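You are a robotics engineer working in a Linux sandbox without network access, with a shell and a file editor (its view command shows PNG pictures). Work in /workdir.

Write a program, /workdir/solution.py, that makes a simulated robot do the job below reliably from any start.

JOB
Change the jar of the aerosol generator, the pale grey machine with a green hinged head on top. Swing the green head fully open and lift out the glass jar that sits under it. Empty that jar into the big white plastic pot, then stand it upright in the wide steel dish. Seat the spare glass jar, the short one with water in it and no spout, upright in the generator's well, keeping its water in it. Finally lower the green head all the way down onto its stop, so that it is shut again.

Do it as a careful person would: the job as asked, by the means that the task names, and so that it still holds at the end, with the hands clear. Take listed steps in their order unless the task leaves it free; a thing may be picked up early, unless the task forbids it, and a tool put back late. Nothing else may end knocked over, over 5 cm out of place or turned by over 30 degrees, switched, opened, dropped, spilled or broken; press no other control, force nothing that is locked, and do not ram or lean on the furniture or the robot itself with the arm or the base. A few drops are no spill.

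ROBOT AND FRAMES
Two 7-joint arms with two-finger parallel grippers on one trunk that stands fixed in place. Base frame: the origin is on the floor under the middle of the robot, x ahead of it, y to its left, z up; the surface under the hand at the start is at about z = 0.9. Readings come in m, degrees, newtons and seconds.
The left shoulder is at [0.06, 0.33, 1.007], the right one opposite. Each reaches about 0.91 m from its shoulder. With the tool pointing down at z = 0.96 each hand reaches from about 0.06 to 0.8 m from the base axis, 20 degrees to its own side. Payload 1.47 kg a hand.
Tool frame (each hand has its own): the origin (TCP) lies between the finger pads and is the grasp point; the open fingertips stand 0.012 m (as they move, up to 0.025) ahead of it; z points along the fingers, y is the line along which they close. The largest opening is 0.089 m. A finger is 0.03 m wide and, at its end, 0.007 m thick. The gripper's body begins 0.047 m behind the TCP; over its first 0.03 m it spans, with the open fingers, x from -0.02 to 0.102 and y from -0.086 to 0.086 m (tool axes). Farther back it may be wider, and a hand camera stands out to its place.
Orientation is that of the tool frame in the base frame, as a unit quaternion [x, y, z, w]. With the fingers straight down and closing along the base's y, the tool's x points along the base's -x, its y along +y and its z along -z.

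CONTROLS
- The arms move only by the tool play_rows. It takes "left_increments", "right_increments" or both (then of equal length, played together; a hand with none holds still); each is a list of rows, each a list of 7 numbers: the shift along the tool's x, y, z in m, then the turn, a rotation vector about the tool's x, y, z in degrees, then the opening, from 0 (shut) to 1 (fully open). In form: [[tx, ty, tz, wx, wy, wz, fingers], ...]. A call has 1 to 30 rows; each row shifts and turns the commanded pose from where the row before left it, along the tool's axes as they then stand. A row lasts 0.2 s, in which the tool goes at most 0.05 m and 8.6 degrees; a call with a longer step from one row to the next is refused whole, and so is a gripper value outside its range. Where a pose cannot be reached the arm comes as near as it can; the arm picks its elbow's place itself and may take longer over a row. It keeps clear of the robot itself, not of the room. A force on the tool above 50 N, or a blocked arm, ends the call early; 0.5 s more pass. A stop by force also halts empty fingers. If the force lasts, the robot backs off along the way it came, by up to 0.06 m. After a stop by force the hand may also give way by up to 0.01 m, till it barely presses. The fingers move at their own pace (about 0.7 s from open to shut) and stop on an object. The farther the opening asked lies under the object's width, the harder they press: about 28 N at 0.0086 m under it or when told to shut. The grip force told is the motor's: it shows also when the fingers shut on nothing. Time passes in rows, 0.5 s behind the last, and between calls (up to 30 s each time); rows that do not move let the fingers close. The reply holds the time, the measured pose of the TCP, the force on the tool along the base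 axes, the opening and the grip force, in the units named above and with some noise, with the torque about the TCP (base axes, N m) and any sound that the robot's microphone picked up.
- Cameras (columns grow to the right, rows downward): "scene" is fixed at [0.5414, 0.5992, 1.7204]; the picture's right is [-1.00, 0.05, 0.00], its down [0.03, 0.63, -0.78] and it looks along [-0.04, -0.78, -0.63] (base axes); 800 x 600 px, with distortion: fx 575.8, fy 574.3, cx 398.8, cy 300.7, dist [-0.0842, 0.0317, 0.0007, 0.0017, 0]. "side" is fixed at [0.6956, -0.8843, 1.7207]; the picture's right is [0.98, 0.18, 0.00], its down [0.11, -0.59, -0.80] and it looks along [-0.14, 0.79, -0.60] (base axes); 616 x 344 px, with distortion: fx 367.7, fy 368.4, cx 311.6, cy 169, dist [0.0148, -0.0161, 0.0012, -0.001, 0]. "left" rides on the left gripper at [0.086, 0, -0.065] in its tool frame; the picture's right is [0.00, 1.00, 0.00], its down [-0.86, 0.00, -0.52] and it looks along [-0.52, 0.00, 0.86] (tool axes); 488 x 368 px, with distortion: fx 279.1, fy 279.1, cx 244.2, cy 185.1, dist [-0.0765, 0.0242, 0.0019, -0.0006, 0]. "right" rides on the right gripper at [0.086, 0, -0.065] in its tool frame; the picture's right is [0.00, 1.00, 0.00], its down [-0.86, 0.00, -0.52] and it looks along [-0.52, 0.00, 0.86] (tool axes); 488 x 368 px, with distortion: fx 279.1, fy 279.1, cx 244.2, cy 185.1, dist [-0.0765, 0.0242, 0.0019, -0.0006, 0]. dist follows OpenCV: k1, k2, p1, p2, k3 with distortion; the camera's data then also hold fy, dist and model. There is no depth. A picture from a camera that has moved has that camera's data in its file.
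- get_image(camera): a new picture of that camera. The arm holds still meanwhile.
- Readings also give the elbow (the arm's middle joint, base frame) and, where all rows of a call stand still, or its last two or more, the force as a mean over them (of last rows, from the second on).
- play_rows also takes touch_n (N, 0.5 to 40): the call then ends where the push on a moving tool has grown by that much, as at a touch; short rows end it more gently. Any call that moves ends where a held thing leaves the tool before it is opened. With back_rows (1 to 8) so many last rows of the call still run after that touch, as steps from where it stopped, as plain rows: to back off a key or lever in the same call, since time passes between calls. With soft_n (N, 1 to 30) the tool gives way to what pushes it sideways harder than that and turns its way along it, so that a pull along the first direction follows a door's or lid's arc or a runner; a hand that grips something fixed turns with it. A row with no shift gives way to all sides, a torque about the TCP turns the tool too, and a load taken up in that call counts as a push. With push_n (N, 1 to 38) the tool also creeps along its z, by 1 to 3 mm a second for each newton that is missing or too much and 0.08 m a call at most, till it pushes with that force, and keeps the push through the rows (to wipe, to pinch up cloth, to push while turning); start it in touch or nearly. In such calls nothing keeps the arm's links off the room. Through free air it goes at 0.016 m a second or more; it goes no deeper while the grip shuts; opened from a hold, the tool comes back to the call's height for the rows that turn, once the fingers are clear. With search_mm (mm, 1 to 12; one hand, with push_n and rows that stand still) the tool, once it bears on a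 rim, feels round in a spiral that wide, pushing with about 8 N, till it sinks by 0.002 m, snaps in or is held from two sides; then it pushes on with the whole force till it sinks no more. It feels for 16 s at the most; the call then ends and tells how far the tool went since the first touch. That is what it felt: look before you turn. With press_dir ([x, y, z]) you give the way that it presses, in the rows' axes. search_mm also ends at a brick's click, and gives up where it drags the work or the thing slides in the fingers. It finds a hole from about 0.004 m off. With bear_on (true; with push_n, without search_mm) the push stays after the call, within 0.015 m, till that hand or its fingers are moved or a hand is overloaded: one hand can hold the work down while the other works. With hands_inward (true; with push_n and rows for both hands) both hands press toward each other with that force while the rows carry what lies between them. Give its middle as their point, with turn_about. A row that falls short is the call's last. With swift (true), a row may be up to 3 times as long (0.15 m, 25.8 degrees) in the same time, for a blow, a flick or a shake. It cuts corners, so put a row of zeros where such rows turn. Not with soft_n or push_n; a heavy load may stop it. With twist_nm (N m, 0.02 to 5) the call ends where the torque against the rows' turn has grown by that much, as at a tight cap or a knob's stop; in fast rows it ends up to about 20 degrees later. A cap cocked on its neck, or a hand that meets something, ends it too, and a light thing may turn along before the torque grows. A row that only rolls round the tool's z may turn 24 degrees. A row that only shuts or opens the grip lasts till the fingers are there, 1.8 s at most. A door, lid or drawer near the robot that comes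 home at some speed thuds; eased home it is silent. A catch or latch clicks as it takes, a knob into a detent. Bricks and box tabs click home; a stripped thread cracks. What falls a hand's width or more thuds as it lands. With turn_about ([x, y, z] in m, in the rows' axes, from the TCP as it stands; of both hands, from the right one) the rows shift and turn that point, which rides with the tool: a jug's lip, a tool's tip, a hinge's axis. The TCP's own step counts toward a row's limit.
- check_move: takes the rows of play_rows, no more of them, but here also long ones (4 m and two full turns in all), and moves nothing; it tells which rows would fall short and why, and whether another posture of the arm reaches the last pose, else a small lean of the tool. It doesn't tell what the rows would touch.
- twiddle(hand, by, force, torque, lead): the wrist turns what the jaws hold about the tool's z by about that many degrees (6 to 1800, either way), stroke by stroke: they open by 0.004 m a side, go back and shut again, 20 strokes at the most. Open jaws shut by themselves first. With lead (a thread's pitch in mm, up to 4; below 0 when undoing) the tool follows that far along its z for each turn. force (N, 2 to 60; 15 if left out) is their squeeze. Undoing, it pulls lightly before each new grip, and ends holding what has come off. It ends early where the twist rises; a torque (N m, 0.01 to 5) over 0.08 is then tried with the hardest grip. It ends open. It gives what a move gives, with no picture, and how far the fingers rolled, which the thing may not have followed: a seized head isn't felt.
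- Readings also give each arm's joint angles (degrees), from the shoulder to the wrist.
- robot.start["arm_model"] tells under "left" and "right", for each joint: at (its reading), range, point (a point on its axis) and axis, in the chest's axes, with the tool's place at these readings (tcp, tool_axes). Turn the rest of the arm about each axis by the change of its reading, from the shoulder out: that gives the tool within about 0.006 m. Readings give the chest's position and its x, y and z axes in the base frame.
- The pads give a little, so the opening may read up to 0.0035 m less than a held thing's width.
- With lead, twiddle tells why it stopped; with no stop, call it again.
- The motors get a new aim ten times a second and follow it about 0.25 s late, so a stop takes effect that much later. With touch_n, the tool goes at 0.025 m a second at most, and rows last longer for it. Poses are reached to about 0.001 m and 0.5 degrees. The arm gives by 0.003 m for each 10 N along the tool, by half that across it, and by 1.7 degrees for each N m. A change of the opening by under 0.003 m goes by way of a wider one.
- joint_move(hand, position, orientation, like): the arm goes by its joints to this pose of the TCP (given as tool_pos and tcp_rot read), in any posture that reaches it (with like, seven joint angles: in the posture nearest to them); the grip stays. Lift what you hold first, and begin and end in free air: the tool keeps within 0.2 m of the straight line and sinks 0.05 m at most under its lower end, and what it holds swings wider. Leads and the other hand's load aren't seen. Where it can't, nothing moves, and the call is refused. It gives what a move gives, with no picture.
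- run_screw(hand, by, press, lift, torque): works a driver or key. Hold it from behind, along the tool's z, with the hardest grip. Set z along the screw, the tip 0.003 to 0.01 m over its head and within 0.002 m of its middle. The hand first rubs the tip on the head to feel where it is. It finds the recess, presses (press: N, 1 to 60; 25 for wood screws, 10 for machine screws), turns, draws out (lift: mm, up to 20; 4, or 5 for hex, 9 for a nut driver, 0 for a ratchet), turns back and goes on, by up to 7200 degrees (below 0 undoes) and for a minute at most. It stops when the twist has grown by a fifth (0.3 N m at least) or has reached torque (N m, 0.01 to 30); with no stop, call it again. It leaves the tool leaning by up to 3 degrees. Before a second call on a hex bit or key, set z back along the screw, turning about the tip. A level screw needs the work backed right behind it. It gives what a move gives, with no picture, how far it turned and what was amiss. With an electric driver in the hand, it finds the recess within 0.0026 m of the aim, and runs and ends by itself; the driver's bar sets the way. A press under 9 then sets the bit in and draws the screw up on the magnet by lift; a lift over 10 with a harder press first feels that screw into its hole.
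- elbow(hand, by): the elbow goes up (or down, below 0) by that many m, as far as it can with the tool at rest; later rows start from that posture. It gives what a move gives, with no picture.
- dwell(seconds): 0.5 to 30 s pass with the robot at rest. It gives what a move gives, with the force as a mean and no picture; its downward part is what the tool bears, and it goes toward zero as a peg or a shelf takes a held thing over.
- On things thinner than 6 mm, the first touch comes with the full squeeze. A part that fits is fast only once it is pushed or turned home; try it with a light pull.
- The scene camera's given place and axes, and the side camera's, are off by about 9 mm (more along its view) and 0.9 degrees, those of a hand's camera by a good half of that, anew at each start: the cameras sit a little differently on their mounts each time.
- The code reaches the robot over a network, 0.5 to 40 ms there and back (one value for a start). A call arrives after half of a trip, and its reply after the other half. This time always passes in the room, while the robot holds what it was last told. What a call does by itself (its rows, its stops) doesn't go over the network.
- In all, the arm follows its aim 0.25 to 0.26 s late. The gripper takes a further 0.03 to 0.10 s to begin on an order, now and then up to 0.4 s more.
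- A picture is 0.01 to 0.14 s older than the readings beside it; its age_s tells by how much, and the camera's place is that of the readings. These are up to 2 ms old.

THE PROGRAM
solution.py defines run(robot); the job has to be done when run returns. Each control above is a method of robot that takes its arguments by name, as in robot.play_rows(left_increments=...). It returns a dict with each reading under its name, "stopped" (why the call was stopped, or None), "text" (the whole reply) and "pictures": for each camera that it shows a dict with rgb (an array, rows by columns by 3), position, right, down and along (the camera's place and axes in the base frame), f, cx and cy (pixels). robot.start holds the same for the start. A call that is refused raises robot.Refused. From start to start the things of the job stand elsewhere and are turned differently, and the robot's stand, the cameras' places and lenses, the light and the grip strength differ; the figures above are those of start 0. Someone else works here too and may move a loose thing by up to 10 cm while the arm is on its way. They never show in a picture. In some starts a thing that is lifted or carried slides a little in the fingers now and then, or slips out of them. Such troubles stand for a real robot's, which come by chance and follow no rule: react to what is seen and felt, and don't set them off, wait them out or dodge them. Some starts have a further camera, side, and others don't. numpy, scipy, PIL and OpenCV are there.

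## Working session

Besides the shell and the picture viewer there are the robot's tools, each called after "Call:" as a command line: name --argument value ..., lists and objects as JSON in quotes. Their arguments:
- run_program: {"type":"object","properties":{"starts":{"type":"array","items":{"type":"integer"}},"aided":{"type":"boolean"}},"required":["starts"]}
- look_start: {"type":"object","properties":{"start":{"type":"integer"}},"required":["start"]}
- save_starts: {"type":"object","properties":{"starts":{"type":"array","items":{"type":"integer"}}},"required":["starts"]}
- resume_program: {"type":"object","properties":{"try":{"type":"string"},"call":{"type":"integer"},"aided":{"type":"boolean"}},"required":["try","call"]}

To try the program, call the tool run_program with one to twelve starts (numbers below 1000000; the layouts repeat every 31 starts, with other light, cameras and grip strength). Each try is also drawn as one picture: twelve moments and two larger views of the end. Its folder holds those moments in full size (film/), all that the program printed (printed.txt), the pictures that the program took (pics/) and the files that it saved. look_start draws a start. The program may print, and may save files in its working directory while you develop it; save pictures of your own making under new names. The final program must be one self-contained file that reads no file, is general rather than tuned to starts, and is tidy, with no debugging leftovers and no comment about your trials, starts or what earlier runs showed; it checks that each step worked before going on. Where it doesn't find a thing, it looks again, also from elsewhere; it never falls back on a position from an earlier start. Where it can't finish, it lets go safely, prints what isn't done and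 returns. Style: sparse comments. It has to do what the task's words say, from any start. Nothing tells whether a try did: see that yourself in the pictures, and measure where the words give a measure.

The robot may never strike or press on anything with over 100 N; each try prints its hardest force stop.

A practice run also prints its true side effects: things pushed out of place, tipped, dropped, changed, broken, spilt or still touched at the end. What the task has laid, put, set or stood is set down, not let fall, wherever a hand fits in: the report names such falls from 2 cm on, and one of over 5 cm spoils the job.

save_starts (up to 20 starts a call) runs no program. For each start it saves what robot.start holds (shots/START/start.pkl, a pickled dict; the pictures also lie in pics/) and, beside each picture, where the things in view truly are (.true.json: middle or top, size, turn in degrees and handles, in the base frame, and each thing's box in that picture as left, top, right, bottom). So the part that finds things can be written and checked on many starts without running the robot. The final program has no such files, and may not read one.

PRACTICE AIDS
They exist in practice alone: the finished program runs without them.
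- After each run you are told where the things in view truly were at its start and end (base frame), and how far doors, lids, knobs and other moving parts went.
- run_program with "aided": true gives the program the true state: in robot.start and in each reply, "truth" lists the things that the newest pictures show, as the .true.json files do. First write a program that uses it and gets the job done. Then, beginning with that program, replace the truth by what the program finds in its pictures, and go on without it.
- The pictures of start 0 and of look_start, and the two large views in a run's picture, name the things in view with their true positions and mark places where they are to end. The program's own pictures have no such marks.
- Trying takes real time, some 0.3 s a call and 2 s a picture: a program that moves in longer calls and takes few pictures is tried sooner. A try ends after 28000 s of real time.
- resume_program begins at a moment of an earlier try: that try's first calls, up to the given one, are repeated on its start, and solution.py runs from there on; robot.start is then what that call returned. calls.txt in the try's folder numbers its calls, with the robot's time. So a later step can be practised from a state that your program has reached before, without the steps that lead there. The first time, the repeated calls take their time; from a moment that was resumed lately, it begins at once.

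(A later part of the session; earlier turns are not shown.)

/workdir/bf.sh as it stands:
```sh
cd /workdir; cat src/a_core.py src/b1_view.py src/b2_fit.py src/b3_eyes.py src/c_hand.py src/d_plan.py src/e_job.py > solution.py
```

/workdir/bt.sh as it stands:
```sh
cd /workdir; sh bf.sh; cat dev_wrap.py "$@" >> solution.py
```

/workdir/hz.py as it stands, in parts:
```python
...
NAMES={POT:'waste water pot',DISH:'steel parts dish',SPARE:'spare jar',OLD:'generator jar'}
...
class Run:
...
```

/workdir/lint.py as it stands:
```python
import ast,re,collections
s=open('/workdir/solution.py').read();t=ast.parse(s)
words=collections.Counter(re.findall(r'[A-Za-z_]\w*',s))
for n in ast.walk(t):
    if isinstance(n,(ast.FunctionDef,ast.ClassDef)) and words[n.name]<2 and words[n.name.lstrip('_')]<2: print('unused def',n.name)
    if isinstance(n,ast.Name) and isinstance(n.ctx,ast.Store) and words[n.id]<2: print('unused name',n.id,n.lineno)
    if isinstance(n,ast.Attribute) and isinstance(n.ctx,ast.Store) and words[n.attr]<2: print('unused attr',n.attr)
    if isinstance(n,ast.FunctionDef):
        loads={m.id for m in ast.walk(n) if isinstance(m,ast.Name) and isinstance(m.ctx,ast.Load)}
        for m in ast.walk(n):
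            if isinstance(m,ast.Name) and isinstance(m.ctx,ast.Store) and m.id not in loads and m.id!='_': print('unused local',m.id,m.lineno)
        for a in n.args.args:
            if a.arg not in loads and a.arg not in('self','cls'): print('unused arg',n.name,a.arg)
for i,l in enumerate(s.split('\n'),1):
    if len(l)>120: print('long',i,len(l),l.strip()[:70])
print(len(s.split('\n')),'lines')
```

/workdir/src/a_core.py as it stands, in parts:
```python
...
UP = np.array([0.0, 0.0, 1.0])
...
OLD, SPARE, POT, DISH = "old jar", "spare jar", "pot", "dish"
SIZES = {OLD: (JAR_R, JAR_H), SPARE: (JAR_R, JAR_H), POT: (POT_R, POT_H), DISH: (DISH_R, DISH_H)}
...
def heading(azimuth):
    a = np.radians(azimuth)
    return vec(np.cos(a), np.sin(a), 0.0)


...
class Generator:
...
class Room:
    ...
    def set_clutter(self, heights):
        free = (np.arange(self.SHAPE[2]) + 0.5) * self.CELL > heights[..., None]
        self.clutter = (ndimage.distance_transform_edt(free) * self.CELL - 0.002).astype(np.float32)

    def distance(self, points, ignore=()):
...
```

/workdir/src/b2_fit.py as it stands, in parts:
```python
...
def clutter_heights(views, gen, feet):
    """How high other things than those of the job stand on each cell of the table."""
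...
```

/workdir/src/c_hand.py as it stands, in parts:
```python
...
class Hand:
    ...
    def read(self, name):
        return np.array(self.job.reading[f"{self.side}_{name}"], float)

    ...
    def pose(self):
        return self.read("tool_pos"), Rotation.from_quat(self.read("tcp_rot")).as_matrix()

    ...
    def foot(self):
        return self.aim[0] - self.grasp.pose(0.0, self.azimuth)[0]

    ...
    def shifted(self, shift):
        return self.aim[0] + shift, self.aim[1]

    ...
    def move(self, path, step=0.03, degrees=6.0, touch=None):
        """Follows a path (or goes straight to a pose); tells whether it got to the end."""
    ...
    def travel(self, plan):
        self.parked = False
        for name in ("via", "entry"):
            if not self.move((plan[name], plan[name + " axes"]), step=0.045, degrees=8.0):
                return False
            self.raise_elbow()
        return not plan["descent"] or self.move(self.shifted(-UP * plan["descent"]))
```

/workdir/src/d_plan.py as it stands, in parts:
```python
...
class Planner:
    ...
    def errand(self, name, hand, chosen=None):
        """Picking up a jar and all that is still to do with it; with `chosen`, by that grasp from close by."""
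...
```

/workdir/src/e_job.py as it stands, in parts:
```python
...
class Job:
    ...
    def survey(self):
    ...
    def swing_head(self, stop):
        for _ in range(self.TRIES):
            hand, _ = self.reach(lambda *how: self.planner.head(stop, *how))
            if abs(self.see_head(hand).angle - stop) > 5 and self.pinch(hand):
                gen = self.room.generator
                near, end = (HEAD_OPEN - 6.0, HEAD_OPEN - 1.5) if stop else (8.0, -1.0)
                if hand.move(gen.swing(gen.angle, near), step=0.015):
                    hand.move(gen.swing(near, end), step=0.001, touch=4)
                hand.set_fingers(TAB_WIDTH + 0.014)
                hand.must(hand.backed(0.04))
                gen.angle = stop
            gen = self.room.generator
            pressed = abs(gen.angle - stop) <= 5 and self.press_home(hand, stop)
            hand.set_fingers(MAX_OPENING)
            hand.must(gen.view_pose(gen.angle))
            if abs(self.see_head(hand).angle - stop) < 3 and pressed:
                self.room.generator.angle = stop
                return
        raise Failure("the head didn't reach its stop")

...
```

Call:
run_program --starts '[218,219,221,222]' --aided true

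```text
start 218: the program ran to its end; ended at 361 s after 189 calls; force stops 0; side effects: none; picture: runs/034_start218/film.png
truly, at the start (base frame, m): generator head middle [0.774, 0.01, 1.091], turned to -0.0 degrees (shut 0.0, open 100.0); generator jar middle [0.755, 0.01, 1.039], turned -90.0 degrees; waste water pot middle [0.365, -0.466, 0.965], turned -14.0 degrees; steel parts dish middle [0.29, 0.034, 0.921], turned 156.0 degrees; spare jar middle [0.446, 0.395, 0.939], turned 51.0 degrees; well of the generator top [0.755, 0.01, 1.0], turned -90.0 degrees
truly, at the end (base frame, m): generator head middle [0.774, 0.01, 1.091], turned to -0.0 degrees (shut 0.0, open 100.0); generator jar middle [0.291, 0.034, 0.953], turned -42.0 degrees; waste water pot middle [0.365, -0.466, 0.965], turned -14.0 degrees; steel parts dish middle [0.29, 0.034, 0.921], turned 156.0 degrees; spare jar middle [0.755, 0.011, 1.039], turned -2.0 degrees; well of the generator top [0.755, 0.01, 1.0], turned -90.0 degrees
truly, parts that move: generator head turns from 0 (shut) to 100 (open) degrees: -0 at the start, -0 to 100 on the way, -0 at the end; cleaner spray trigger turns from 0 (shut) to 20 (open) degrees: -0 at the start, -0 to -0 on the way, -0 at the end; lab balance side door slides from 0 (shut) to 108 (open) mm: 0 at the start, 0 to 0 on the way, 0 at the end; generator switch turns from -12 (shut) to 12 (open) degrees: -12 at the start, -12 to -12 on the way, -12 at the end; fan speed dial turns from -120 (shut) to 120 (open) degrees: -120 at the start, -120 to -120 on the way, -120 at the end; fan switch turns from -12 (shut) to 12 (open) degrees: -12 at the start, -12 to -12 on the way, -12 at the end; lab balance tare button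 slides from 0 (shut) to 2 (open) mm: -0 at the start, -0 to -0 on the way, -0 at the end
  survey 58 None {'spa': [3.3, -0.8, 0.0]} tilt 0 0
   head 171 move 9.6 [0.6716 0.01   1.1281] [-8.6 -4.8  3. ] False False
   head 172 move 5.2 [0.6699 0.01   1.1169] [-0.2 -0.1 -0.5] False True
   head 174 set_fingers 5.5 [0.6702 0.0101 1.1182] [0.1 0.8 0.6] False False
   head 175 move 5.5 [0.6306 0.0106 1.1261] [ 0.2 -0.2  0. ] False False
   head 176 press_home.set_fingers 5.5 [0.6307 0.0102 1.1262] [-0.1 -0.1 -0.8] False False
   head 177 press_home.move 5.5 [0.6309 0.0101 1.1564] [-0.1  0.5  0.1] False False
   head 178 press_home.move 5.5 [0.6802 0.0099 1.1408] [ 0.2 -0.2  0.5] False False
   head 179 press_home.move 2.5 [0.6797 0.0106 1.1283] [0.4 0.9 0.4] False False
   head 180 press_home.move -0.0 [0.6799 0.0103 1.1218] [0.1 0.7 0. ] False True
   head 182 press_home.move -0.0 [0.6803 0.0101 1.1453] [ 0.   0.1 -0.7] False False
   head 183 set_fingers -0.0 [0.6804 0.0098 1.1453] [-0.2  0.6 -0.4] False False
   head 184 move -0.0 [0.6152 0.0106 1.1698] [0.1 0.2 0. ] False False
cpu 75 pics 46

start 219: the program ran to its end; ended at 331 s after 189 calls; force stops 0; side effects: none; picture: runs/034_start219/film.png
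truly, at the start (base frame, m): generator head middle [0.824, 0.16, 1.091], turned to -0.0 degrees (shut 0.0, open 100.0); generator jar middle [0.805, 0.16, 1.039], turned -90.0 degrees; waste water pot middle [0.361, -0.141, 0.965], turned -137.0 degrees; steel parts dish middle [0.411, 0.093, 0.921], turned -99.0 degrees; spare jar middle [0.536, 0.336, 0.939], turned -131.0 degrees; well of the generator top [0.805, 0.16, 1.0], turned -90.0 degrees; absolute filter middle [0.595, -0.31, 0.95], turned -86.0 degrees; coarse filter middle [0.615, -0.405, 0.95], turned -99.0 degrees; clogged filter middle [0.62, -0.22, 0.95], turned -77.0 degrees
truly, at the end (base frame, m): generator head middle [0.824, 0.16, 1.091], turned to -0.0 degrees (shut 0.0, open 100.0); generator jar middle [0.411, 0.092, 0.953], turned -81.0 degrees; waste water pot middle [0.361, -0.141, 0.965], turned -137.0 degrees; steel parts dish middle [0.411, 0.093, 0.921], turned -99.0 degrees; spare jar middle [0.803, 0.161, 1.039], turned -153.0 degrees; well of the generator top [0.805, 0.16, 1.0], turned -90.0 degrees
truly, parts that move: generator head turns from 0 (shut) to 100 (open) degrees: -0 at the start, -0 to 100 on the way, -0 at the end; cleaner spray trigger turns from 0 (shut) to 20 (open) degrees: -0 at the start, -0 to -0 on the way, -0 at the end; generator switch turns from -12 (shut) to 12 (open) degrees: -12 at the start, -12 to -12 on the way, -12 at the end; fan speed dial turns from -120 (shut) to 120 (open) degrees: -120 at the start, -120 to -120 on the way, -120 at the end; fan switch turns from -12 (shut) to 12 (open) degrees: -12 at the start, -12 to -12 on the way, -12 at the end
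   head 172 move 8.1 [0.7241 0.1597 1.126 ] [-7.6  4.7  2. ] False False
   head 173 move -0.0 [0.7227 0.1599 1.1049] [-3.8  2.7  2. ] False False
   head 174 set_fingers -0.0 [0.7227 0.1599 1.105 ] [ 0.1 -0.1  0.1] False False
   head 175 move -0.0 [0.6848 0.1565 1.1124] [0.3 0.1 0. ] False False
   head 176 press_home.set_fingers -0.0 [0.6848 0.1565 1.1125] [ 0.  -0.1  0.3] False False
   head 177 press_home.move -0.0 [0.6859 0.1567 1.1432] [-0.2 -0.1 -0.2] False False
   head 178 press_home.move -0.0 [0.7307 0.1602 1.1409] [0.  0.3 0. ] False False
   head 179 press_home.move -0.0 [0.7304 0.1589 1.13  ] [ 0.1 -0.2 -1. ] False False
   head 180 press_home.move -0.0 [0.7312 0.1597 1.1216] [ 0.5  0.1 -0.6] False True
   head 182 press_home.move -0.0 [0.7291 0.1591 1.1457] [-0.6  0.2  0.2] False False
   head 183 set_fingers -0.0 [0.7291 0.1588 1.1456] [-0.5 -0.6 -0.1] False False
   head 184 move -0.0 [0.668  0.1592 1.1692] [-1.  -0.2  0.9] False False
cpu 62 pics 46

start 221: the program ran to its end; ended at 428 s after 233 calls; force stops 0; side effects: none; picture: runs/034_start221/film.png
truly, at the start (base frame, m): generator head middle [0.724, -0.04, 1.091], turned to -0.0 degrees (shut 0.0, open 100.0); generator jar middle [0.705, -0.04, 1.039], turned -90.0 degrees; waste water pot middle [0.278, -0.476, 0.965], turned 105.0 degrees; steel parts dish middle [0.269, -0.053, 0.921], turned -10.0 degrees; spare jar middle [0.549, 0.13, 0.939], turned -25.0 degrees; well of the generator top [0.705, -0.04, 1.0], turned -90.0 degrees
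truly, at the end (base frame, m): generator head middle [0.724, -0.04, 1.091], turned to -0.0 degrees (shut 0.0, open 100.0); generator jar middle [0.269, -0.05, 0.953], turned 79.0 degrees; waste water pot middle [0.278, -0.476, 0.965], turned 105.0 degrees; steel parts dish middle [0.269, -0.053, 0.921], turned -10.0 degrees; spare jar middle [0.706, -0.04, 1.039], turned -67.0 degrees; well of the generator top [0.705, -0.04, 1.0], turned -90.0 degrees
truly, parts that move: generator head turns from 0 (shut) to 100 (open) degrees: -0 at the start, -0 to 100 on the way, -0 at the end; cleaner spray trigger turns from 0 (shut) to 20 (open) degrees: -0 at the start, -0 to -0 on the way, -0 at the end; lab balance side door slides from 0 (shut) to 108 (open) mm: 0 at the start, 0 to 0 on the way, 0 at the end; lab balance tare button slides from 0 (shut) to 2 (open) mm: -0 at the start, -0 to -0 on the way, -0 at the end; generator switch turns from -12 (shut) to 12 (open) degrees: -12 at the start, -12 to -12 on the way, -12 at the end; lab oven heat dial turns from 0 (shut) to 270 (open) degrees: 0 at the start, 0 to 0 on the way, 0 at the end; lab oven door turns from 0 (shut) to 110 (open) degrees: 0 at the start, 0 to 0 on the way, 0 at the end; fan speed dial turns from -120 (shut) to 120 (open) degrees: -120 at the start, -120 to -120 on the way, -120 at the end
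  held 148 [-0.5, -0.0, -1.7] h 83 tilt 0/0
   head 215 move 10.1 [ 0.6197 -0.0402  1.1273] [-16.2  -5.1   3.9] False False
   head 216 move 0.5 [ 0.6178 -0.0402  1.1017] [0.1 2.1 0.2] False True
   head 218 set_fingers 0.6 [ 0.6178 -0.0404  1.1028] [ 0.7 -0.8  0.7] False False
   head 219 move 0.6 [ 0.5804 -0.0387  1.1129] [ 0.  -0.1  0.4] False False
   head 220 press_home.set_fingers 0.6 [ 0.5805 -0.0387  1.1128] [-0.6  0.7 -0.2] False False
   head 221 press_home.move 0.6 [ 0.5795 -0.0388  1.1412] [-0.3 -0.1  0.4] False False
   head 222 press_home.move 0.6 [ 0.6305 -0.0409  1.1405] [-0.2 -0.2 -0.4] False False
   head 223 press_home.move 0.6 [ 0.6295 -0.0387  1.1292] [-0.5  0.3  0.5] False False
   head 224 press_home.move -0.0 [ 0.6291 -0.0414  1.1217] [ 1.  -0.4  0.8] False True
   head 226 press_home.move -0.0 [ 0.6301 -0.0412  1.1452] [ 0.5 -0.3 -0.4] False False
   head 227 set_fingers -0.0 [ 0.6302 -0.0407  1.1457] [ 0.8 -0.5  0.4] False False
   head 228 move -0.0 [ 0.5663 -0.0384  1.1687] [-0.9  0.5 -0.9] False False
cpu 93 pics 56

start 222: the program ran to its end; ended at 326 s after 188 calls; force stops 0; side effects: none; picture: runs/034_start222/film.png
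truly, at the start (base frame, m): generator head middle [0.824, 0.16, 1.091], turned to -0.0 degrees (shut 0.0, open 100.0); generator jar middle [0.805, 0.16, 1.039], turned -90.0 degrees; waste water pot middle [0.419, -0.165, 0.965], turned -91.0 degrees; steel parts dish middle [0.384, 0.103, 0.921], turned -25.0 degrees; spare jar middle [0.558, 0.319, 0.939], turned 95.0 degrees; well of the generator top [0.805, 0.16, 1.0], turned -90.0 degrees; absolute filter middle [0.595, -0.31, 0.95], turned -86.0 degrees; coarse filter middle [0.615, -0.405, 0.95], turned -99.0 degrees; clogged filter middle [0.62, -0.22, 0.95], turned -77.0 degrees
truly, at the end (base frame, m): generator head middle [0.824, 0.16, 1.091], turned to -0.0 degrees (shut 0.0, open 100.0); generator jar middle [0.386, 0.105, 0.953], turned -88.0 degrees; waste water pot middle [0.419, -0.165, 0.965], turned -91.0 degrees; steel parts dish middle [0.384, 0.103, 0.921], turned -25.0 degrees; spare jar middle [0.807, 0.162, 1.039], turned 57.0 degrees; well of the generator top [0.805, 0.16, 1.0], turned -90.0 degrees
truly, parts that move: generator head turns from 0 (shut) to 100 (open) degrees: -0 at the start, -0 to 100 on the way, -0 at the end; cleaner spray trigger turns from 0 (shut) to 20 (open) degrees: -0 at the start, -0 to -0 on the way, -0 at the end; generator switch turns from -12 (shut) to 12 (open) degrees: -12 at the start, -12 to -12 on the way, -12 at the end; fan speed dial turns from -120 (shut) to 120 (open) degrees: -120 at the start, -120 to -120 on the way, -120 at the end; fan switch turns from -12 (shut) to 12 (open) degrees: -12 at the start, -12 to -12 on the way, -12 at the end; second drawer slides from 0 (shut) to 475 (open) mm: 0 at the start, 0 to 0 on the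 way, 0 at the end
!! MOVED spare jar [0.558, 0.319, 0.939] [0.562, 0.317, 0.939] 0 t 251.6 call 141
   head 171 move 8.1 [0.7217 0.16   1.1261] [-10.1   2.6   3.3] False False
   head 172 move -0.0 [0.7206 0.16   1.1049] [-10.4   2.5   3. ] False False
   head 173 set_fingers -0.0 [0.7206 0.16   1.1049] [0.6 0.4 0. ] False False
   head 174 move -0.0 [0.6856 0.1625 1.1106] [ 0.8 -0.2  0.2] False False
   head 175 press_home.set_fingers -0.0 [0.6856 0.1625 1.1107] [0.2 0.2 0.6] False False
   head 176 press_home.move -0.0 [0.6861 0.1611 1.1434] [ 0.3 -0.4  0.5] False False
   head 177 press_home.move -0.0 [0.7332 0.1611 1.139 ] [-0.6  0.7  0.9] False False
   head 178 press_home.move -0.0 [0.7315 0.1604 1.128 ] [ 0.6 -0.6  0.1] False False
   head 179 press_home.move -0.0 [0.7307 0.1612 1.1216] [ 1.1 -0.4  1.5] False True
   head 181 press_home.move -0.0 [0.7316 0.1622 1.1465] [-0.3  0.  -0.7] False False
   head 182 set_fingers -0.0 [0.7314 0.1624 1.147 ] [-0.1 -0.3 -0.3] False False
   head 183 move -0.0 [0.6682 0.1601 1.17  ] [-0.1 -0.7  0.9] False False
cpu 62 pics 46
```

```bash
cd /workdir; sed -i 's/hand.move(gen.swing(near, end), step=0.001, touch=4)/hand.move(gen.swing(near, end), step=0.001)/' src/e_job.py; grep -n "near, end" src/e_job.py; sh bt.sh
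```

```text
111:                near, end = (HEAD_OPEN - 6.0, HEAD_OPEN - 1.5) if stop else (8.0, -1.0)
113:                    hand.move(gen.swing(near, end), step=0.001)
```

Call:
run_program --starts '[223,224,225,226,227,228,229,230]' --aided true

```text
start 223: the program ran to its end; ended at 346 s after 188 calls; force stops 0; side effects: none; picture: runs/035_start223/film.png
truly, at the start (base frame, m): generator head middle [0.724, -0.24, 1.091], turned to -0.0 degrees (shut 0.0, open 100.0); generator jar middle [0.705, -0.24, 1.039], turned -90.0 degrees; waste water pot middle [0.313, -0.592, 0.965], turned 169.0 degrees; steel parts dish middle [0.292, -0.285, 0.921], turned -72.0 degrees; spare jar middle [0.304, 0.023, 0.939], turned 88.0 degrees; well of the generator top [0.705, -0.24, 1.0], turned -90.0 degrees; weighing dish middle [0.48, 0.265, 0.912], turned -90.0 degrees; stirring spoon middle [0.54, 0.41, 0.907], turned -83.0 degrees; lab balance tare button middle [0.661, 0.28, 0.961], slid to -0.0 (shut 0.0, open 0.002); cleaner spray trigger middle [0.713, 0.13, 1.125], turned to -0.0 degrees (shut 0.0, open 20.0); salt pot middle [0.52, 0.16, 0.93], turned -90.0 degrees; lab oven heat dial middle [0.509, 0.575, 0.972], turned to 0.0 degrees (shut 0.0, open 270.0); lab balance side door middle [0.78, 0.238, 1.092], slid to 0.0 (shut 0.0, open 0.108); beaker middle [0.5, 0.05, 0.947], turned -90.0 degrees; lab oven door middle [0.527, 0.731, 1.255], turned to 0.0 degrees (shut 0.0, open 110.0); balance pan middle [0.782, 0.34, 0.993], turned -90.0 degrees
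truly, at the end (base frame, m): generator head middle [0.724, -0.24, 1.091], turned to -0.0 degrees (shut 0.0, open 100.0); generator jar middle [0.292, -0.285, 0.953], turned -144.0 degrees; waste water pot middle [0.313, -0.592, 0.965], turned 169.0 degrees; steel parts dish middle [0.292, -0.285, 0.921], turned -72.0 degrees; spare jar middle [0.704, -0.24, 1.039], turned 7.0 degrees; well of the generator top [0.705, -0.24, 1.0], turned -90.0 degrees; lab oven door middle [0.527, 0.731, 1.255], turned to 0.0 degrees (shut 0.0, open 110.0)
truly, parts that move: generator head turns from 0 (shut) to 100 (open) degrees: -0 at the start, -0 to 100 on the way, -0 at the end; lab balance tare button slides from 0 (shut) to 2 (open) mm: -0 at the start, -0 to -0 on the way, -0 at the end; cleaner spray trigger turns from 0 (shut) to 20 (open) degrees: -0 at the start, -0 to -0 on the way, -0 at the end; lab oven heat dial turns from 0 (shut) to 270 (open) degrees: 0 at the start, 0 to 0 on the way, 0 at the end; lab balance side door slides from 0 (shut) to 108 (open) mm: 0 at the start, 0 to 0 on the way, 0 at the end; lab oven door turns from 0 (shut) to 110 (open) degrees: 0 at the start, 0 to 0 on the way, 0 at the end; fan speed dial turns from -120 (shut) to 120 (open) degrees: -120 at the start, -120 to -120 on the way, -120 at the end; fan switch turns from -12 (shut) to 12 (open) degrees: -12 at the start, -12 to -12 on the way, -12 at the end
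  lower 155 3.4 mm
cpu 67 pics 46

start 224: the program ran to its end; ended at 339 s after 188 calls; force stops 0; side effects: none; picture: runs/035_start224/film.png
truly, at the start (base frame, m): generator head middle [0.724, 0.26, 1.091], turned to -0.0 degrees (shut 0.0, open 100.0); generator jar middle [0.705, 0.26, 1.039], turned -90.0 degrees; waste water pot middle [0.327, -0.134, 0.965], turned -167.0 degrees; steel parts dish middle [0.286, 0.111, 0.921], turned -134.0 degrees; spare jar middle [0.292, 0.392, 0.939], turned 150.0 degrees; well of the generator top [0.705, 0.26, 1.0], turned -90.0 degrees; coarse filter middle [0.515, -0.305, 0.95], turned -99.0 degrees; absolute filter middle [0.495, -0.21, 0.95], turned -86.0 degrees; clogged filter middle [0.52, -0.12, 0.95], turned -77.0 degrees
truly, at the end (base frame, m): generator head middle [0.724, 0.26, 1.091], turned to -0.0 degrees (shut 0.0, open 100.0); generator jar middle [0.286, 0.111, 0.953], turned 178.0 degrees; waste water pot middle [0.327, -0.134, 0.965], turned -167.0 degrees; steel parts dish middle [0.286, 0.111, 0.921], turned -134.0 degrees; spare jar middle [0.707, 0.26, 1.039], turned -163.0 degrees; well of the generator top [0.705, 0.26, 1.0], turned -90.0 degrees
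truly, parts that move: generator head turns from 0 (shut) to 100 (open) degrees: -0 at the start, -0 to 100 on the way, -0 at the end; cleaner spray trigger turns from 0 (shut) to 20 (open) degrees: -0 at the start, -0 to -0 on the way, -0 at the end; generator switch turns from -12 (shut) to 12 (open) degrees: -12 at the start, -12 to -12 on the way, -12 at the end; fan speed dial turns from -120 (shut) to 120 (open) degrees: -120 at the start, -120 to -120 on the way, -120 at the end; fan switch turns from -12 (shut) to 12 (open) degrees: -12 at the start, -12 to -12 on the way, -12 at the end
cpu 64 pics 46

start 225: the program ran to its end; ended at 386 s after 197 calls; force stops 0; side effects: none; picture: runs/035_start225/film.png
truly, at the start (base frame, m): generator head middle [0.724, -0.04, 1.091], turned to -0.0 degrees (shut 0.0, open 100.0); generator jar middle [0.705, -0.04, 1.039], turned -90.0 degrees; waste water pot middle [0.233, -0.448, 0.965], turned -3.0 degrees; steel parts dish middle [0.251, 0.062, 0.921], turned 95.0 degrees; spare jar middle [0.535, 0.117, 0.939], turned -167.0 degrees; well of the generator top [0.705, -0.04, 1.0], turned -90.0 degrees; cleaner spray trigger middle [0.713, 0.33, 1.125], turned to -0.0 degrees (shut 0.0, open 20.0); beaker middle [0.5, 0.25, 0.947], turned -90.0 degrees; salt pot middle [0.52, 0.36, 0.93], turned -90.0 degrees; weighing dish middle [0.48, 0.465, 0.912], turned -90.0 degrees; flask of salt water middle [0.64, 0.24, 0.972], turned -90.0 degrees; lab balance tare button middle [0.662, 0.48, 0.961], slid to -0.0 (shut 0.0, open 0.002); lab balance side door middle [0.78, 0.438, 1.092], slid to 0.0 (shut 0.0, open 0.108); cleaner spray middle [0.75, 0.33, 1.035], turned 0.0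 degrees; stirring spoon middle [0.54, 0.61, 0.907], turned -83.0 degrees
truly, at the end (base frame, m): generator head middle [0.724, -0.04, 1.091], turned to -0.0 degrees (shut 0.0, open 100.0); generator jar middle [0.253, 0.061, 0.953], turned -32.0 degrees; waste water pot middle [0.233, -0.448, 0.965], turned -3.0 degrees; steel parts dish middle [0.251, 0.062, 0.921], turned 95.0 degrees; spare jar middle [0.706, -0.04, 1.039], turned -179.0 degrees; well of the generator top [0.705, -0.04, 1.0], turned -90.0 degrees
truly, parts that move: generator head turns from 0 (shut) to 100 (open) degrees: -0 at the start, -0 to 100 on the way, -0 at the end; cleaner spray trigger turns from 0 (shut) to 20 (open) degrees: -0 at the start, -0 to -0 on the way, -0 at the end; lab balance tare button slides from 0 (shut) to 2 (open) mm: -0 at the start, -0 to -0 on the way, -0 at the end; lab balance side door slides from 0 (shut) to 108 (open) mm: 0 at the start, 0 to 0 on the way, 0 at the end; generator switch turns from -12 (shut) to 12 (open) degrees: -12 at the start, -12 to -12 on the way, -12 at the end; fan speed dial turns from -120 (shut) to 120 (open) degrees: -120 at the start, -120 to -120 on the way, -120 at the end; fan switch turns from -12 (shut) to 12 (open) degrees: -12 at the start, -12 to -12 on the way, -12 at the end
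reach 91 right 5.8 [0.7, 0.7, 0.6, 1.3] pit29 pic-13 pou-116 asi14 dow53
onward 101 4.8 [0.6, 0.9, 0.8, 0.2] pit30 pou-118 asi-12 dow43
onward 118 4.9 [0.6, 0.9, 0.9, 0.3] pit28 dow44
cpu 79 pics 46

start 226: the program ran to its end; ended at 357 s after 188 calls; force stops 0; side effects: none; picture: runs/035_start226/film.png
truly, at the start (base frame, m): generator head middle [0.774, 0.11, 1.091], turned to -0.0 degrees (shut 0.0, open 100.0); generator jar middle [0.755, 0.11, 1.039], turned -90.0 degrees; waste water pot middle [0.402, -0.241, 0.965], turned -108.0 degrees; steel parts dish middle [0.324, 0.129, 0.921], turned -143.0 degrees; spare jar middle [0.464, 0.51, 0.939], turned 96.0 degrees; well of the generator top [0.755, 0.11, 1.0], turned -90.0 degrees; absolute filter middle [0.545, -0.36, 0.95], turned -86.0 degrees; clogged filter middle [0.57, -0.27, 0.95], turned -77.0 degrees; coarse filter middle [0.565, -0.455, 0.95], turned -99.0 degrees; memory card middle [0.53, -0.18, 0.902], turned -78.0 degrees
truly, at the end (base frame, m): generator head middle [0.774, 0.11, 1.091], turned to -0.0 degrees (shut 0.0, open 100.0); generator jar middle [0.324, 0.128, 0.953], turned 163.0 degrees; waste water pot middle [0.402, -0.241, 0.965], turned -108.0 degrees; steel parts dish middle [0.324, 0.129, 0.921], turned -143.0 degrees; spare jar middle [0.757, 0.11, 1.039], turned 75.0 degrees; well of the generator top [0.755, 0.11, 1.0], turned -90.0 degrees
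truly, parts that move: generator head turns from 0 (shut) to 100 (open) degrees: -0 at the start, -0 to 100 on the way, -0 at the end; cleaner spray trigger turns from 0 (shut) to 20 (open) degrees: -0 at the start, -0 to -0 on the way, -0 at the end; generator switch turns from -12 (shut) to 12 (open) degrees: -12 at the start, -12 to -12 on the way, -12 at the end; fan speed dial turns from -120 (shut) to 120 (open) degrees: -120 at the start, -120 to -120 on the way, -120 at the end; fan switch turns from -12 (shut) to 12 (open) degrees: -12 at the start, -12 to -12 on the way, -12 at the end; lab balance tare button slides from 0 (shut) to 2 (open) mm: -0 at the start, -0 to -0 on the way, -0 at the end; lab oven heat dial turns from 0 (shut) to 270 (open) degrees: 0 at the start, 0 to 0 on the way, 0 at the end; lab balance side door slides from 0 (shut) to 108 (open) mm: 0 at the start, 0 to 0 on the way, 0 at the end
  held 117 [0.5, 3.1, -0.2] h 46 tilt -0/0
  held 122 [0.1, 3.3, -0.6] h 46 tilt -0/0
cpu 78 pics 46

start 227: the program ran to its end; ended at 337 s after 188 calls; force stops 0; side effects: none; picture: runs/035_start227/film.png
truly, at the start (base frame, m): generator head middle [0.824, -0.14, 1.091], turned to -0.0 degrees (shut 0.0, open 100.0); generator jar middle [0.805, -0.14, 1.039], turned -90.0 degrees; waste water pot middle [0.421, -0.45, 0.965], turned -166.0 degrees; steel parts dish middle [0.364, -0.153, 0.921], turned 38.0 degrees; spare jar middle [0.508, 0.241, 0.939], turned -170.0 degrees; well of the generator top [0.805, -0.14, 1.0], turned -90.0 degrees; weighing dish middle [0.58, 0.365, 0.912], turned -90.0 degrees; salt pot middle [0.62, 0.26, 0.93], turned -90.0 degrees; beaker middle [0.6, 0.15, 0.947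], turned -90.0 degrees
truly, at the end (base frame, m): generator head middle [0.824, -0.14, 1.091], turned to -0.0 degrees (shut 0.0, open 100.0); generator jar middle [0.365, -0.152, 0.953], turned -118.0 degrees; waste water pot middle [0.421, -0.45, 0.965], turned -166.0 degrees; steel parts dish middle [0.364, -0.153, 0.921], turned 38.0 degrees; spare jar middle [0.804, -0.14, 1.039], turned 142.0 degrees; well of the generator top [0.805, -0.14, 1.0], turned -90.0 degrees
truly, parts that move: generator head turns from 0 (shut) to 100 (open) degrees: -0 at the start, -0 to 100 on the way, -0 at the end; lab oven door turns from 0 (shut) to 110 (open) degrees: 0 at the start, 0 to 0 on the way, 0 at the end; cleaner spray trigger turns from 0 (shut) to 20 (open) degrees: -0 at the start, -0 to -0 on the way, -0 at the end; generator switch turns from -12 (shut) to 12 (open) degrees: -12 at the start, -12 to -12 on the way, -12 at the end; fan speed dial turns from -120 (shut) to 120 (open) degrees: -120 at the start, -120 to -120 on the way, -120 at the end; fan switch turns from -12 (shut) to 12 (open) degrees: -12 at the start, -12 to -12 on the way, -12 at the end; lab balance tare button slides from 0 (shut) to 2 (open) mm: -0 at the start, -0 to -0 on the way, -0 at the end; lab balance side door slides from 0 (shut) to 108 (open) mm: 0 at the start, 0 to 0 on the way, 0 at the end
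!! MOVED generator jar [0.805, -0.14, 1.039] [0.804, -0.144, 1.04] 0 t 183.7 call 92
cpu 63 pics 46

start 228: the program ran to its end; ended at 333 s after 188 calls; force stops 0; side effects: none; picture: runs/035_start228/film.png
truly, at the start (base frame, m): generator head middle [0.824, 0.16, 1.091], turned to -0.0 degrees (shut 0.0, open 100.0); generator jar middle [0.805, 0.16, 1.039], turned -90.0 degrees; waste water pot middle [0.43, -0.139, 0.965], turned -159.0 degrees; steel parts dish middle [0.341, 0.105, 0.921], turned -2.0 degrees; spare jar middle [0.41, 0.338, 0.939], turned -59.0 degrees; well of the generator top [0.805, 0.16, 1.0], turned -90.0 degrees; absolute filter middle [0.595, -0.31, 0.95], turned -86.0 degrees; coarse filter middle [0.615, -0.405, 0.95], turned -99.0 degrees; clogged filter middle [0.62, -0.22, 0.95], turned -77.0 degrees
truly, at the end (base frame, m): generator head middle [0.824, 0.16, 1.091], turned to -0.0 degrees (shut 0.0, open 100.0); generator jar middle [0.342, 0.105, 0.953], turned -57.0 degrees; waste water pot middle [0.43, -0.139, 0.965], turned -159.0 degrees; steel parts dish middle [0.341, 0.105, 0.921], turned -2.0 degrees; spare jar middle [0.805, 0.158, 1.039], turned -135.0 degrees; well of the generator top [0.805, 0.16, 1.0], turned -90.0 degrees
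truly, parts that move: generator head turns from 0 (shut) to 100 (open) degrees: -0 at the start, -0 to 100 on the way, -0 at the end; cleaner spray trigger turns from 0 (shut) to 20 (open) degrees: -0 at the start, -0 to -0 on the way, -0 at the end; generator switch turns from -12 (shut) to 12 (open) degrees: -12 at the start, -12 to -12 on the way, -12 at the end; fan speed dial turns from -120 (shut) to 120 (open) degrees: -120 at the start, -120 to -120 on the way, -120 at the end; fan switch turns from -12 (shut) to 12 (open) degrees: -12 at the start, -12 to -12 on the way, -12 at the end
cpu 63 pics 46

start 229: the program ran to its end; ended at 331 s after 188 calls; force stops 0; side effects: none; picture: runs/035_start229/film.png
truly, at the start (base frame, m): generator head middle [0.824, 0.16, 1.091], turned to -0.0 degrees (shut 0.0, open 100.0); generator jar middle [0.805, 0.16, 1.039], turned -90.0 degrees; waste water pot middle [0.338, -0.129, 0.965], turned 99.0 degrees; steel parts dish middle [0.348, 0.171, 0.921], turned 157.0 degrees; spare jar middle [0.576, 0.358, 0.939], turned 94.0 degrees; well of the generator top [0.805, 0.16, 1.0], turned -90.0 degrees; absolute filter middle [0.595, -0.31, 0.95], turned -86.0 degrees; coarse filter middle [0.615, -0.405, 0.95], turned -99.0 degrees; clogged filter middle [0.62, -0.22, 0.95], turned -77.0 degrees
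truly, at the end (base frame, m): generator head middle [0.824, 0.16, 1.091], turned to -0.0 degrees (shut 0.0, open 100.0); generator jar middle [0.349, 0.17, 0.953], turned 148.0 degrees; waste water pot middle [0.338, -0.129, 0.965], turned 99.0 degrees; steel parts dish middle [0.348, 0.171, 0.921], turned 157.0 degrees; spare jar middle [0.806, 0.161, 1.039], turned 65.0 degrees; well of the generator top [0.805, 0.16, 1.0], turned -90.0 degrees
truly, parts that move: generator head turns from 0 (shut) to 100 (open) degrees: -0 at the start, -0 to 100 on the way, -0 at the end; cleaner spray trigger turns from 0 (shut) to 20 (open) degrees: -0 at the start, -0 to -0 on the way, -0 at the end; generator switch turns from -12 (shut) to 12 (open) degrees: -12 at the start, -12 to -12 on the way, -12 at the end; fan speed dial turns from -120 (shut) to 120 (open) degrees: -120 at the start, -120 to -120 on the way, -120 at the end; fan switch turns from -12 (shut) to 12 (open) degrees: -12 at the start, -12 to -12 on the way, -12 at the end
cpu 63 pics 46

start 230: the program ran to its end; ended at 362 s after 192 calls; force stops 0; side effects: none; picture: runs/035_start230/film.png
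truly, at the start (base frame, m): generator head middle [0.724, 0.11, 1.091], turned to -0.0 degrees (shut 0.0, open 100.0); generator jar middle [0.705, 0.11, 1.039], turned -90.0 degrees; waste water pot middle [0.23, -0.03, 0.965], turned 102.0 degrees; steel parts dish middle [0.225, 0.299, 0.921], turned -90.0 degrees; spare jar middle [0.318, 0.125, 0.939], turned -122.0 degrees; well of the generator top [0.705, 0.11, 1.0], turned -90.0 degrees; absolute filter middle [0.495, -0.36, 0.95], turned -86.0 degrees; clogged filter middle [0.52, -0.27, 0.95], turned -77.0 degrees; coarse filter middle [0.515, -0.455, 0.95], turned -99.0 degrees; memory card middle [0.48, -0.18, 0.902], turned -78.0 degrees; fan speed dial middle [0.648, -0.262, 0.962], turned to -120.0 degrees (shut -120.0, open 120.0); memory card middle [0.57, -0.165, 0.902], turned -107.0 degrees
truly, at the end (base frame, m): generator head middle [0.724, 0.11, 1.091], turned to -0.0 degrees (shut 0.0, open 100.0); generator jar middle [0.226, 0.297, 0.953], turned 131.0 degrees; waste water pot middle [0.23, -0.03, 0.965], turned 102.0 degrees; steel parts dish middle [0.225, 0.299, 0.921], turned -90.0 degrees; spare jar middle [0.706, 0.11, 1.039], turned -58.0 degrees; well of the generator top [0.705, 0.11, 1.0], turned -90.0 degrees
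truly, parts that move: generator head turns from 0 (shut) to 100 (open) degrees: -0 at the start, -0 to 100 on the way, -0 at the end; fan speed dial turns from -120 (shut) to 120 (open) degrees: -120 at the start, -120 to -120 on the way, -120 at the end; cleaner spray trigger turns from 0 (shut) to 20 (open) degrees: -0 at the start, -0 to -0 on the way, -0 at the end; generator switch turns from -12 (shut) to 12 (open) degrees: -12 at the start, -12 to -12 on the way, -12 at the end; fan switch turns from -12 (shut) to 12 (open) degrees: -12 at the start, -12 to -12 on the way, -12 at the end
  lower 155 4.5 mm
 * 172 swing_head.move t 326.1 l [0.6228, 0.1101, 1.1064] op 0.036  ['heard: thud']
  UNWIND 184 1.7 [0.3, 0.0, 0.0, 0.2] 
cpu 80 pics 46
```

```bash
cd /workdir; ls runs | tail -4; tail -3 solution.py | cut -c1-100; diff -rq src src_bak_ctx6; cat runs/035_start230/printed.txt | head
```

```text
035_start227
035_start228
035_start229
035_start230
    try: _run(s)
    finally:
        pickle.dump(s.log,open('log.pkl','wb'));pickle.dump(s.job.eyes.mounts,open('mounts.pkl','wb'
Files src/a_core.py and src_bak_ctx6/a_core.py differ
Files src/b2_fit.py and src_bak_ctx6/b2_fit.py differ
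Files src/b3_eyes.py and src_bak_ctx6/b3_eyes.py differ
Files src/d_plan.py and src_bak_ctx6/d_plan.py differ
Files src/e_job.py and src_bak_ctx6/e_job.py differ
  lower 155 4.5 mm
 * 172 swing_head.move t 326.1 l [0.6228, 0.1101, 1.1064] op 0.036  ['heard: thud']
  UNWIND 184 1.7 [0.3, 0.0, 0.0, 0.2] 
cpu 80 pics 46
```

```bash
cd /workdir; cat t_pl2.py; echo ------; cat t_pk2.py | head -40; echo ------; cat dev_truth.py | head -50
```

```text
import hz
from hz import *
exec(open('src/c_hand.py').read()+open('src/d_plan.py').read()+open('src/e_job.py').read())
src=open('dev_truth.py').read();exec(src[src.index('def true_clutter'):src.index('class Eyes')])
class Eyes:
    def __init__(s,j): pass
class Rb: pass
for r in sys.argv[1:] or RUNS:
    R=Run(r);rb=Rb();rb.start=R.L[0]['start'];j=Job(rb);j.reading=dict(rb.start);room=j.room;room.generator=g=Generator(R.W,0);o=[]
    for h in j.hands:
        j.reading[h.side+'_joint angles']=np.degrees(h.PARKED);p,rot=h.arm.pose(h.PARKED[None]);h.aim=p[0],rot[0];h.parked=True
    hands=[h for h in j.hands if np.linalg.norm((R.W-h.arm.shoulder)[:2])<.86]
    room.clutter=true_clutter(R.W)
    for CLEAR in(.03,.055):
        room.feet={n:R.foot(R.ns-1,n) for n in NAMES};g.angle=100;j.emptied=False;j.planner.rng=np.random.default_rng(0)
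        c=[min(j.planner.errand(OLD,h)['cost'] for h in hands)];room.feet[OLD]=room.feet[DISH]+UP*.014
        c.append(min(j.planner.errand(SPARE,h)['cost'] for h in hands));o.append(np.round(c,1))
    print(r[4:],*o,flush=True)
------
from t_pk import *
rng=np.random.default_rng(1)
for name in sys.argv[1:]:
    j,h=setup(name);q0,aim=np.degrees(h.q),h.aim;o=[]
    for rep in range(6):
        j.reading[h.side+'_joint angles']=q0;h.aim=aim;w=[]
        for k in range(4):
            b=j.planner.park(h)
            if b['cost']<8: break
            b=j.planner.unwind(h);go(h,b);w.append('%.1f'%b['worst'].max())
        else: k=9
        o.append('%d(%s)'%(k,','.join(w)))
    print(name,q0.round(),*o,flush=True)
------

import pickle,time,sys
np.set_printoptions(precision=4,suppress=True,linewidth=200)
NAMES={POT:'waste water pot',DISH:'steel parts dish',SPARE:'spare jar',OLD:'generator jar'}
def true_clutter(W):
    g=np.stack(np.meshgrid(*[np.arange(n) for n in Room.SHAPE],indexing='ij'),-1)*Room.CELL+Room.CORNER+Room.CELL/2-W*[1,1,0]
    occ=np.zeros(Room.SHAPE,bool)
    for x,y,r,z in[(-.205,.29,.038,.995),(-.185,.4,.03,.96),(-.225,.505,.03,.925),(-.065,.28,.042,1.045),(.045,.37,.055,1.17),(-.125,-.15,.025,.98),(-.21,-.47,.06,1),(-.19,-.565,.06,1),(-.185,-.38,.06,1),(.13,.12,.04,1.12),(.1,.25,.03,1.15)]:
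        occ|=(np.hypot(g[...,0]-x,g[...,1]-y)<r)&(g[...,2]<z)
    occ|=box_distance(g,[-.06,-.42,0],[.12,-.21,1.03])<0
    occ|=box_distance(g,[-.08,.47,0],[.2,.7,1.25])<0
    return (ndimage.distance_transform_edt(~occ)*Room.CELL-Room.CELL/2).astype(np.float32)
class Eyes:
    def __init__(s,job): s.job=job;s.room=job.room;s.upd=job.robot.upd;s.T=job.robot.T
    def take(s,cam): s.job.robot.get_image(camera=cam)
    def first_glance(s): return Generator(s.T['well of the generator']['top'],0)
    def foot(s,n):
        t=s.T[NAMES[n]];return np.array(t['centre'][:2]+[t['centre'][2]-JAR_H/2+.0005 if 'jar' in n else TABLE])
    def survey(s):
        s.room.clutter=true_clutter(s.room.generator.well)
        for n in NAMES: s.room.feet[n]=s.foot(n)
    def head(s,h):
        s.take(h.side);s.room.generator.angle=s.T['generator head']['now'];return s.room.generator
    def find(s,n,h):
        s.take(h.side);s.room.feet[n]=s.foot(n);return s.room.feet[n]
    def held(s,h,n):
        s.take(h.side);t=s.T[NAMES[n]];p=h.pose[0];d=p-np.array(t['centre']);g=h.grasp
        o=g.ahead,g.height;g.ahead=float(d@heading(h.azimuth));g.height=float(d[2]+JAR_H/2)
        if np.hypot(o[0]-g.ahead,o[1]-g.height)>.0025 or t['tilt']>2: print('  held',n,'ahead %.1f height %.1f'%(g.ahead*1e3,g.height*1e3),'tilt',t['tilt'],'op',h.opening,'call',s.job.robot.n)
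    def lost(s,h,n):
        s.take(h.side);s.take('scene');t=s.T[NAMES[n]];print('LOST',n,t['centre'],'tilt',t['tilt'],'from',h.pose[0]);s.job.survey()
        if s.T[NAMES[n]]['tilt']>25: raise Failure('lying')
```

```bash
cd /workdir; cat > t_mv.py <<'E'
"""planner cost with one thing moved by 5..10 cm, on the real clutter map"""
import hz
from hz import *
exec(open('src/c_hand.py').read()+open('src/d_plan.py').read()+open('src/e_job.py').read())
class Eyes:
    def __init__(s,j): pass
class Rb: pass
rng=np.random.default_rng(int(sys.argv[1]))
for r in sys.argv[2:]:
    R=Run(r);rb=Rb();rb.start=R.L[0]['start'];j=Job(rb);j.reading=dict(rb.start);room=j.room;room.generator=g=Generator(R.W,0);o=[]
    for h in j.hands:
        j.reading[h.side+'_joint angles']=np.degrees(h.PARKED);p,rot=h.arm.pose(h.PARKED[None]);h.aim=p[0],rot[0];h.parked=True
    hands=[h for h in j.hands if np.linalg.norm((R.W-h.arm.shoulder)[:2])<.86]
    F={n:R.foot(1,n) for n in NAMES};room.set_clutter(clutter_heights(R.survey(),g,F));g.angle=100
    for n in (POT,DISH,SPARE)*2:
        room.feet=dict(F)
        for _ in range(200):
            f=F[n]+heading(rng.uniform(0,360))*rng.uniform(.05,.1)
            if room.distance((f+UP*.075)[None],(n,))[0]>min(SIZES[n][0]+.01,.074) and f[0]>R.W[0]-.535+SIZES[n][0]*.8 and all(np.linalg.norm((f-F[m])[:2])>SIZES[n][0]+SIZES[m][0]+.02 for m in F if m!=n): break
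        else: continue
        room.feet[n]=f;j.emptied=False
        if n==SPARE: room.feet[OLD]=room.feet[DISH]+UP*.014
        b=min((j.planner.errand(SPARE if n==SPARE else OLD,h) for h in hands),key=lambda b:b['cost'])
        o.append('%s %.1f'%(n[:3],b['cost'])+(' %s %s'%(f[:2].round(2).tolist(),b['worst'].round(1).tolist()) if b['cost']>=8 else ''))
    print(r[4:],int(r.split('start')[1])%31,' | '.join(o),flush=True)
E
export OMP_NUM_THREADS=1 OPENBLAS_NUM_THREADS=1
A=$(ls runs | grep -E '^03[345]'); A="$A 031_start200 031_start201 031_start206 031_start207 031_start209 022_start18 023_start19 021_start16 021_start17 023_start22"; A=$(for r in $A; do [ -f runs/$r/log.pkl ] && echo $r; done)
(timeout 560 python t_mv.py 1 $(echo "$A" | awk 'NR%2') > /tmp/mv1.txt 2>&1 & timeout 560 python t_mv.py 2 $(echo "$A" | awk 'NR%2==0') > /tmp/mv2.txt 2>&1; wait); cat /tmp/mv1.txt /tmp/mv2.txt
```

```text
start210 24 pot 0.3 | dis 0.2 | spa 0.1 | pot 0.2 | dis 0.2 | spa 0.1
start212 26 pot 0.2 | dis 0.2 | spa 0.1 | pot 0.2 | dis 0.3 | spa 0.1
start214 28 pot 0.2 | dis 0.2 | spa 0.1 | pot 0.2 | dis 0.2 | spa 0.1
start216 30 pot 0.2 | dis 1.8 | spa 0.1 | pot 0.2 | dis 0.2 | spa 0.1
start218 1 pot 0.8 | dis 0.3 | spa 0.1 | pot 0.7 | dis 0.3 | spa 0.1
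start221 4 pot 0.3 | dis 0.5 | spa 2.5 | pot 0.3 | dis 0.3 | spa 2.1
start223 6 pot 0.3 | dis 0.9 | spa 0.1 | pot 0.3 | dis 0.3 | spa 0.1
start225 8 pot 0.4 | dis 0.3 | spa 0.4 | pot 0.8 | dis 0.3 | spa 0.3
start227 10 pot 0.2 | dis 0.2 | spa 0.2 | pot 0.2 | dis 0.2 | spa 0.2
start229 12 pot 0.2 | dis 0.2 | spa 0.1 | pot 0.2 | dis 0.2 | spa 1.3
start211 25 pot 0.2 | dis 0.2 | spa 0.7 | pot 0.2 | dis 0.2 | spa 0.2
start213 27 pot 0.2 | dis 0.2 | spa 0.1 | pot 0.2 | dis 0.2 | spa 0.1
start215 29 pot 0.2 | dis 0.2 | spa 0.5 | pot 0.2 | dis 0.2 | spa 0.1
start217 0 pot 0.2 | dis 0.2 | spa 0.1 | pot 0.3 | dis 0.2 | spa 0.2
start219 2 pot 0.2 | dis 0.2 | spa 0.2 | pot 0.2 | dis 0.2 | spa 0.1
start222 5 pot 0.2 | dis 0.2 | spa 1.6 | pot 0.2 | dis 0.2 | spa 0.1
start224 7 pot 0.2 | dis 0.2 | spa 0.1 | pot 0.2 | dis 0.2 | spa 0.1
start226 9 pot 0.3 | dis 0.2 | spa 2.0 | pot 0.2 | dis 0.2 | spa 0.1
start228 11 pot 0.2 | dis 0.2 | spa 0.1 | pot 0.2 | dis 0.2 | spa 0.1
start230 13 pot 0.5 | dis 0.3 | spa 2.8 | pot 0.4 | dis 0.3 | spa 1.0
start201 15 pot 0.2 | dis 0.2 | spa 0.1 | pot 0.2 | dis 0.2 | spa 0.2
```

```bash
cd /workdir; python - <<'E'
s=open('src/c_hand.py').read()
a='''self.move(self.shifted(-UP * plan["descent"]))'''
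assert s.count(a)==1
s=s.replace(a,'''self.move(self.shifted(-UP * plan["descent"]), touch=5)''')
open('src/c_hand.py','w').write(s)
E
sh bf.sh; python lint.py; sh bt.sh; grep -n "touch=5)" solution.py
```

```text
unused def __getitem__
unused def _glare
1743 lines
1195:        return not plan["descent"] or self.move(self.shifted(-UP * plan["descent"]), touch=5)
1494:        if hand.move(gen.press_pose(stop, 0.008), touch=5):
1495:            hand.move(gen.press_pose(stop, -0.006), step=0.0007, touch=5)
1539:            elif not hand.move((p, rot), touch=5):
```

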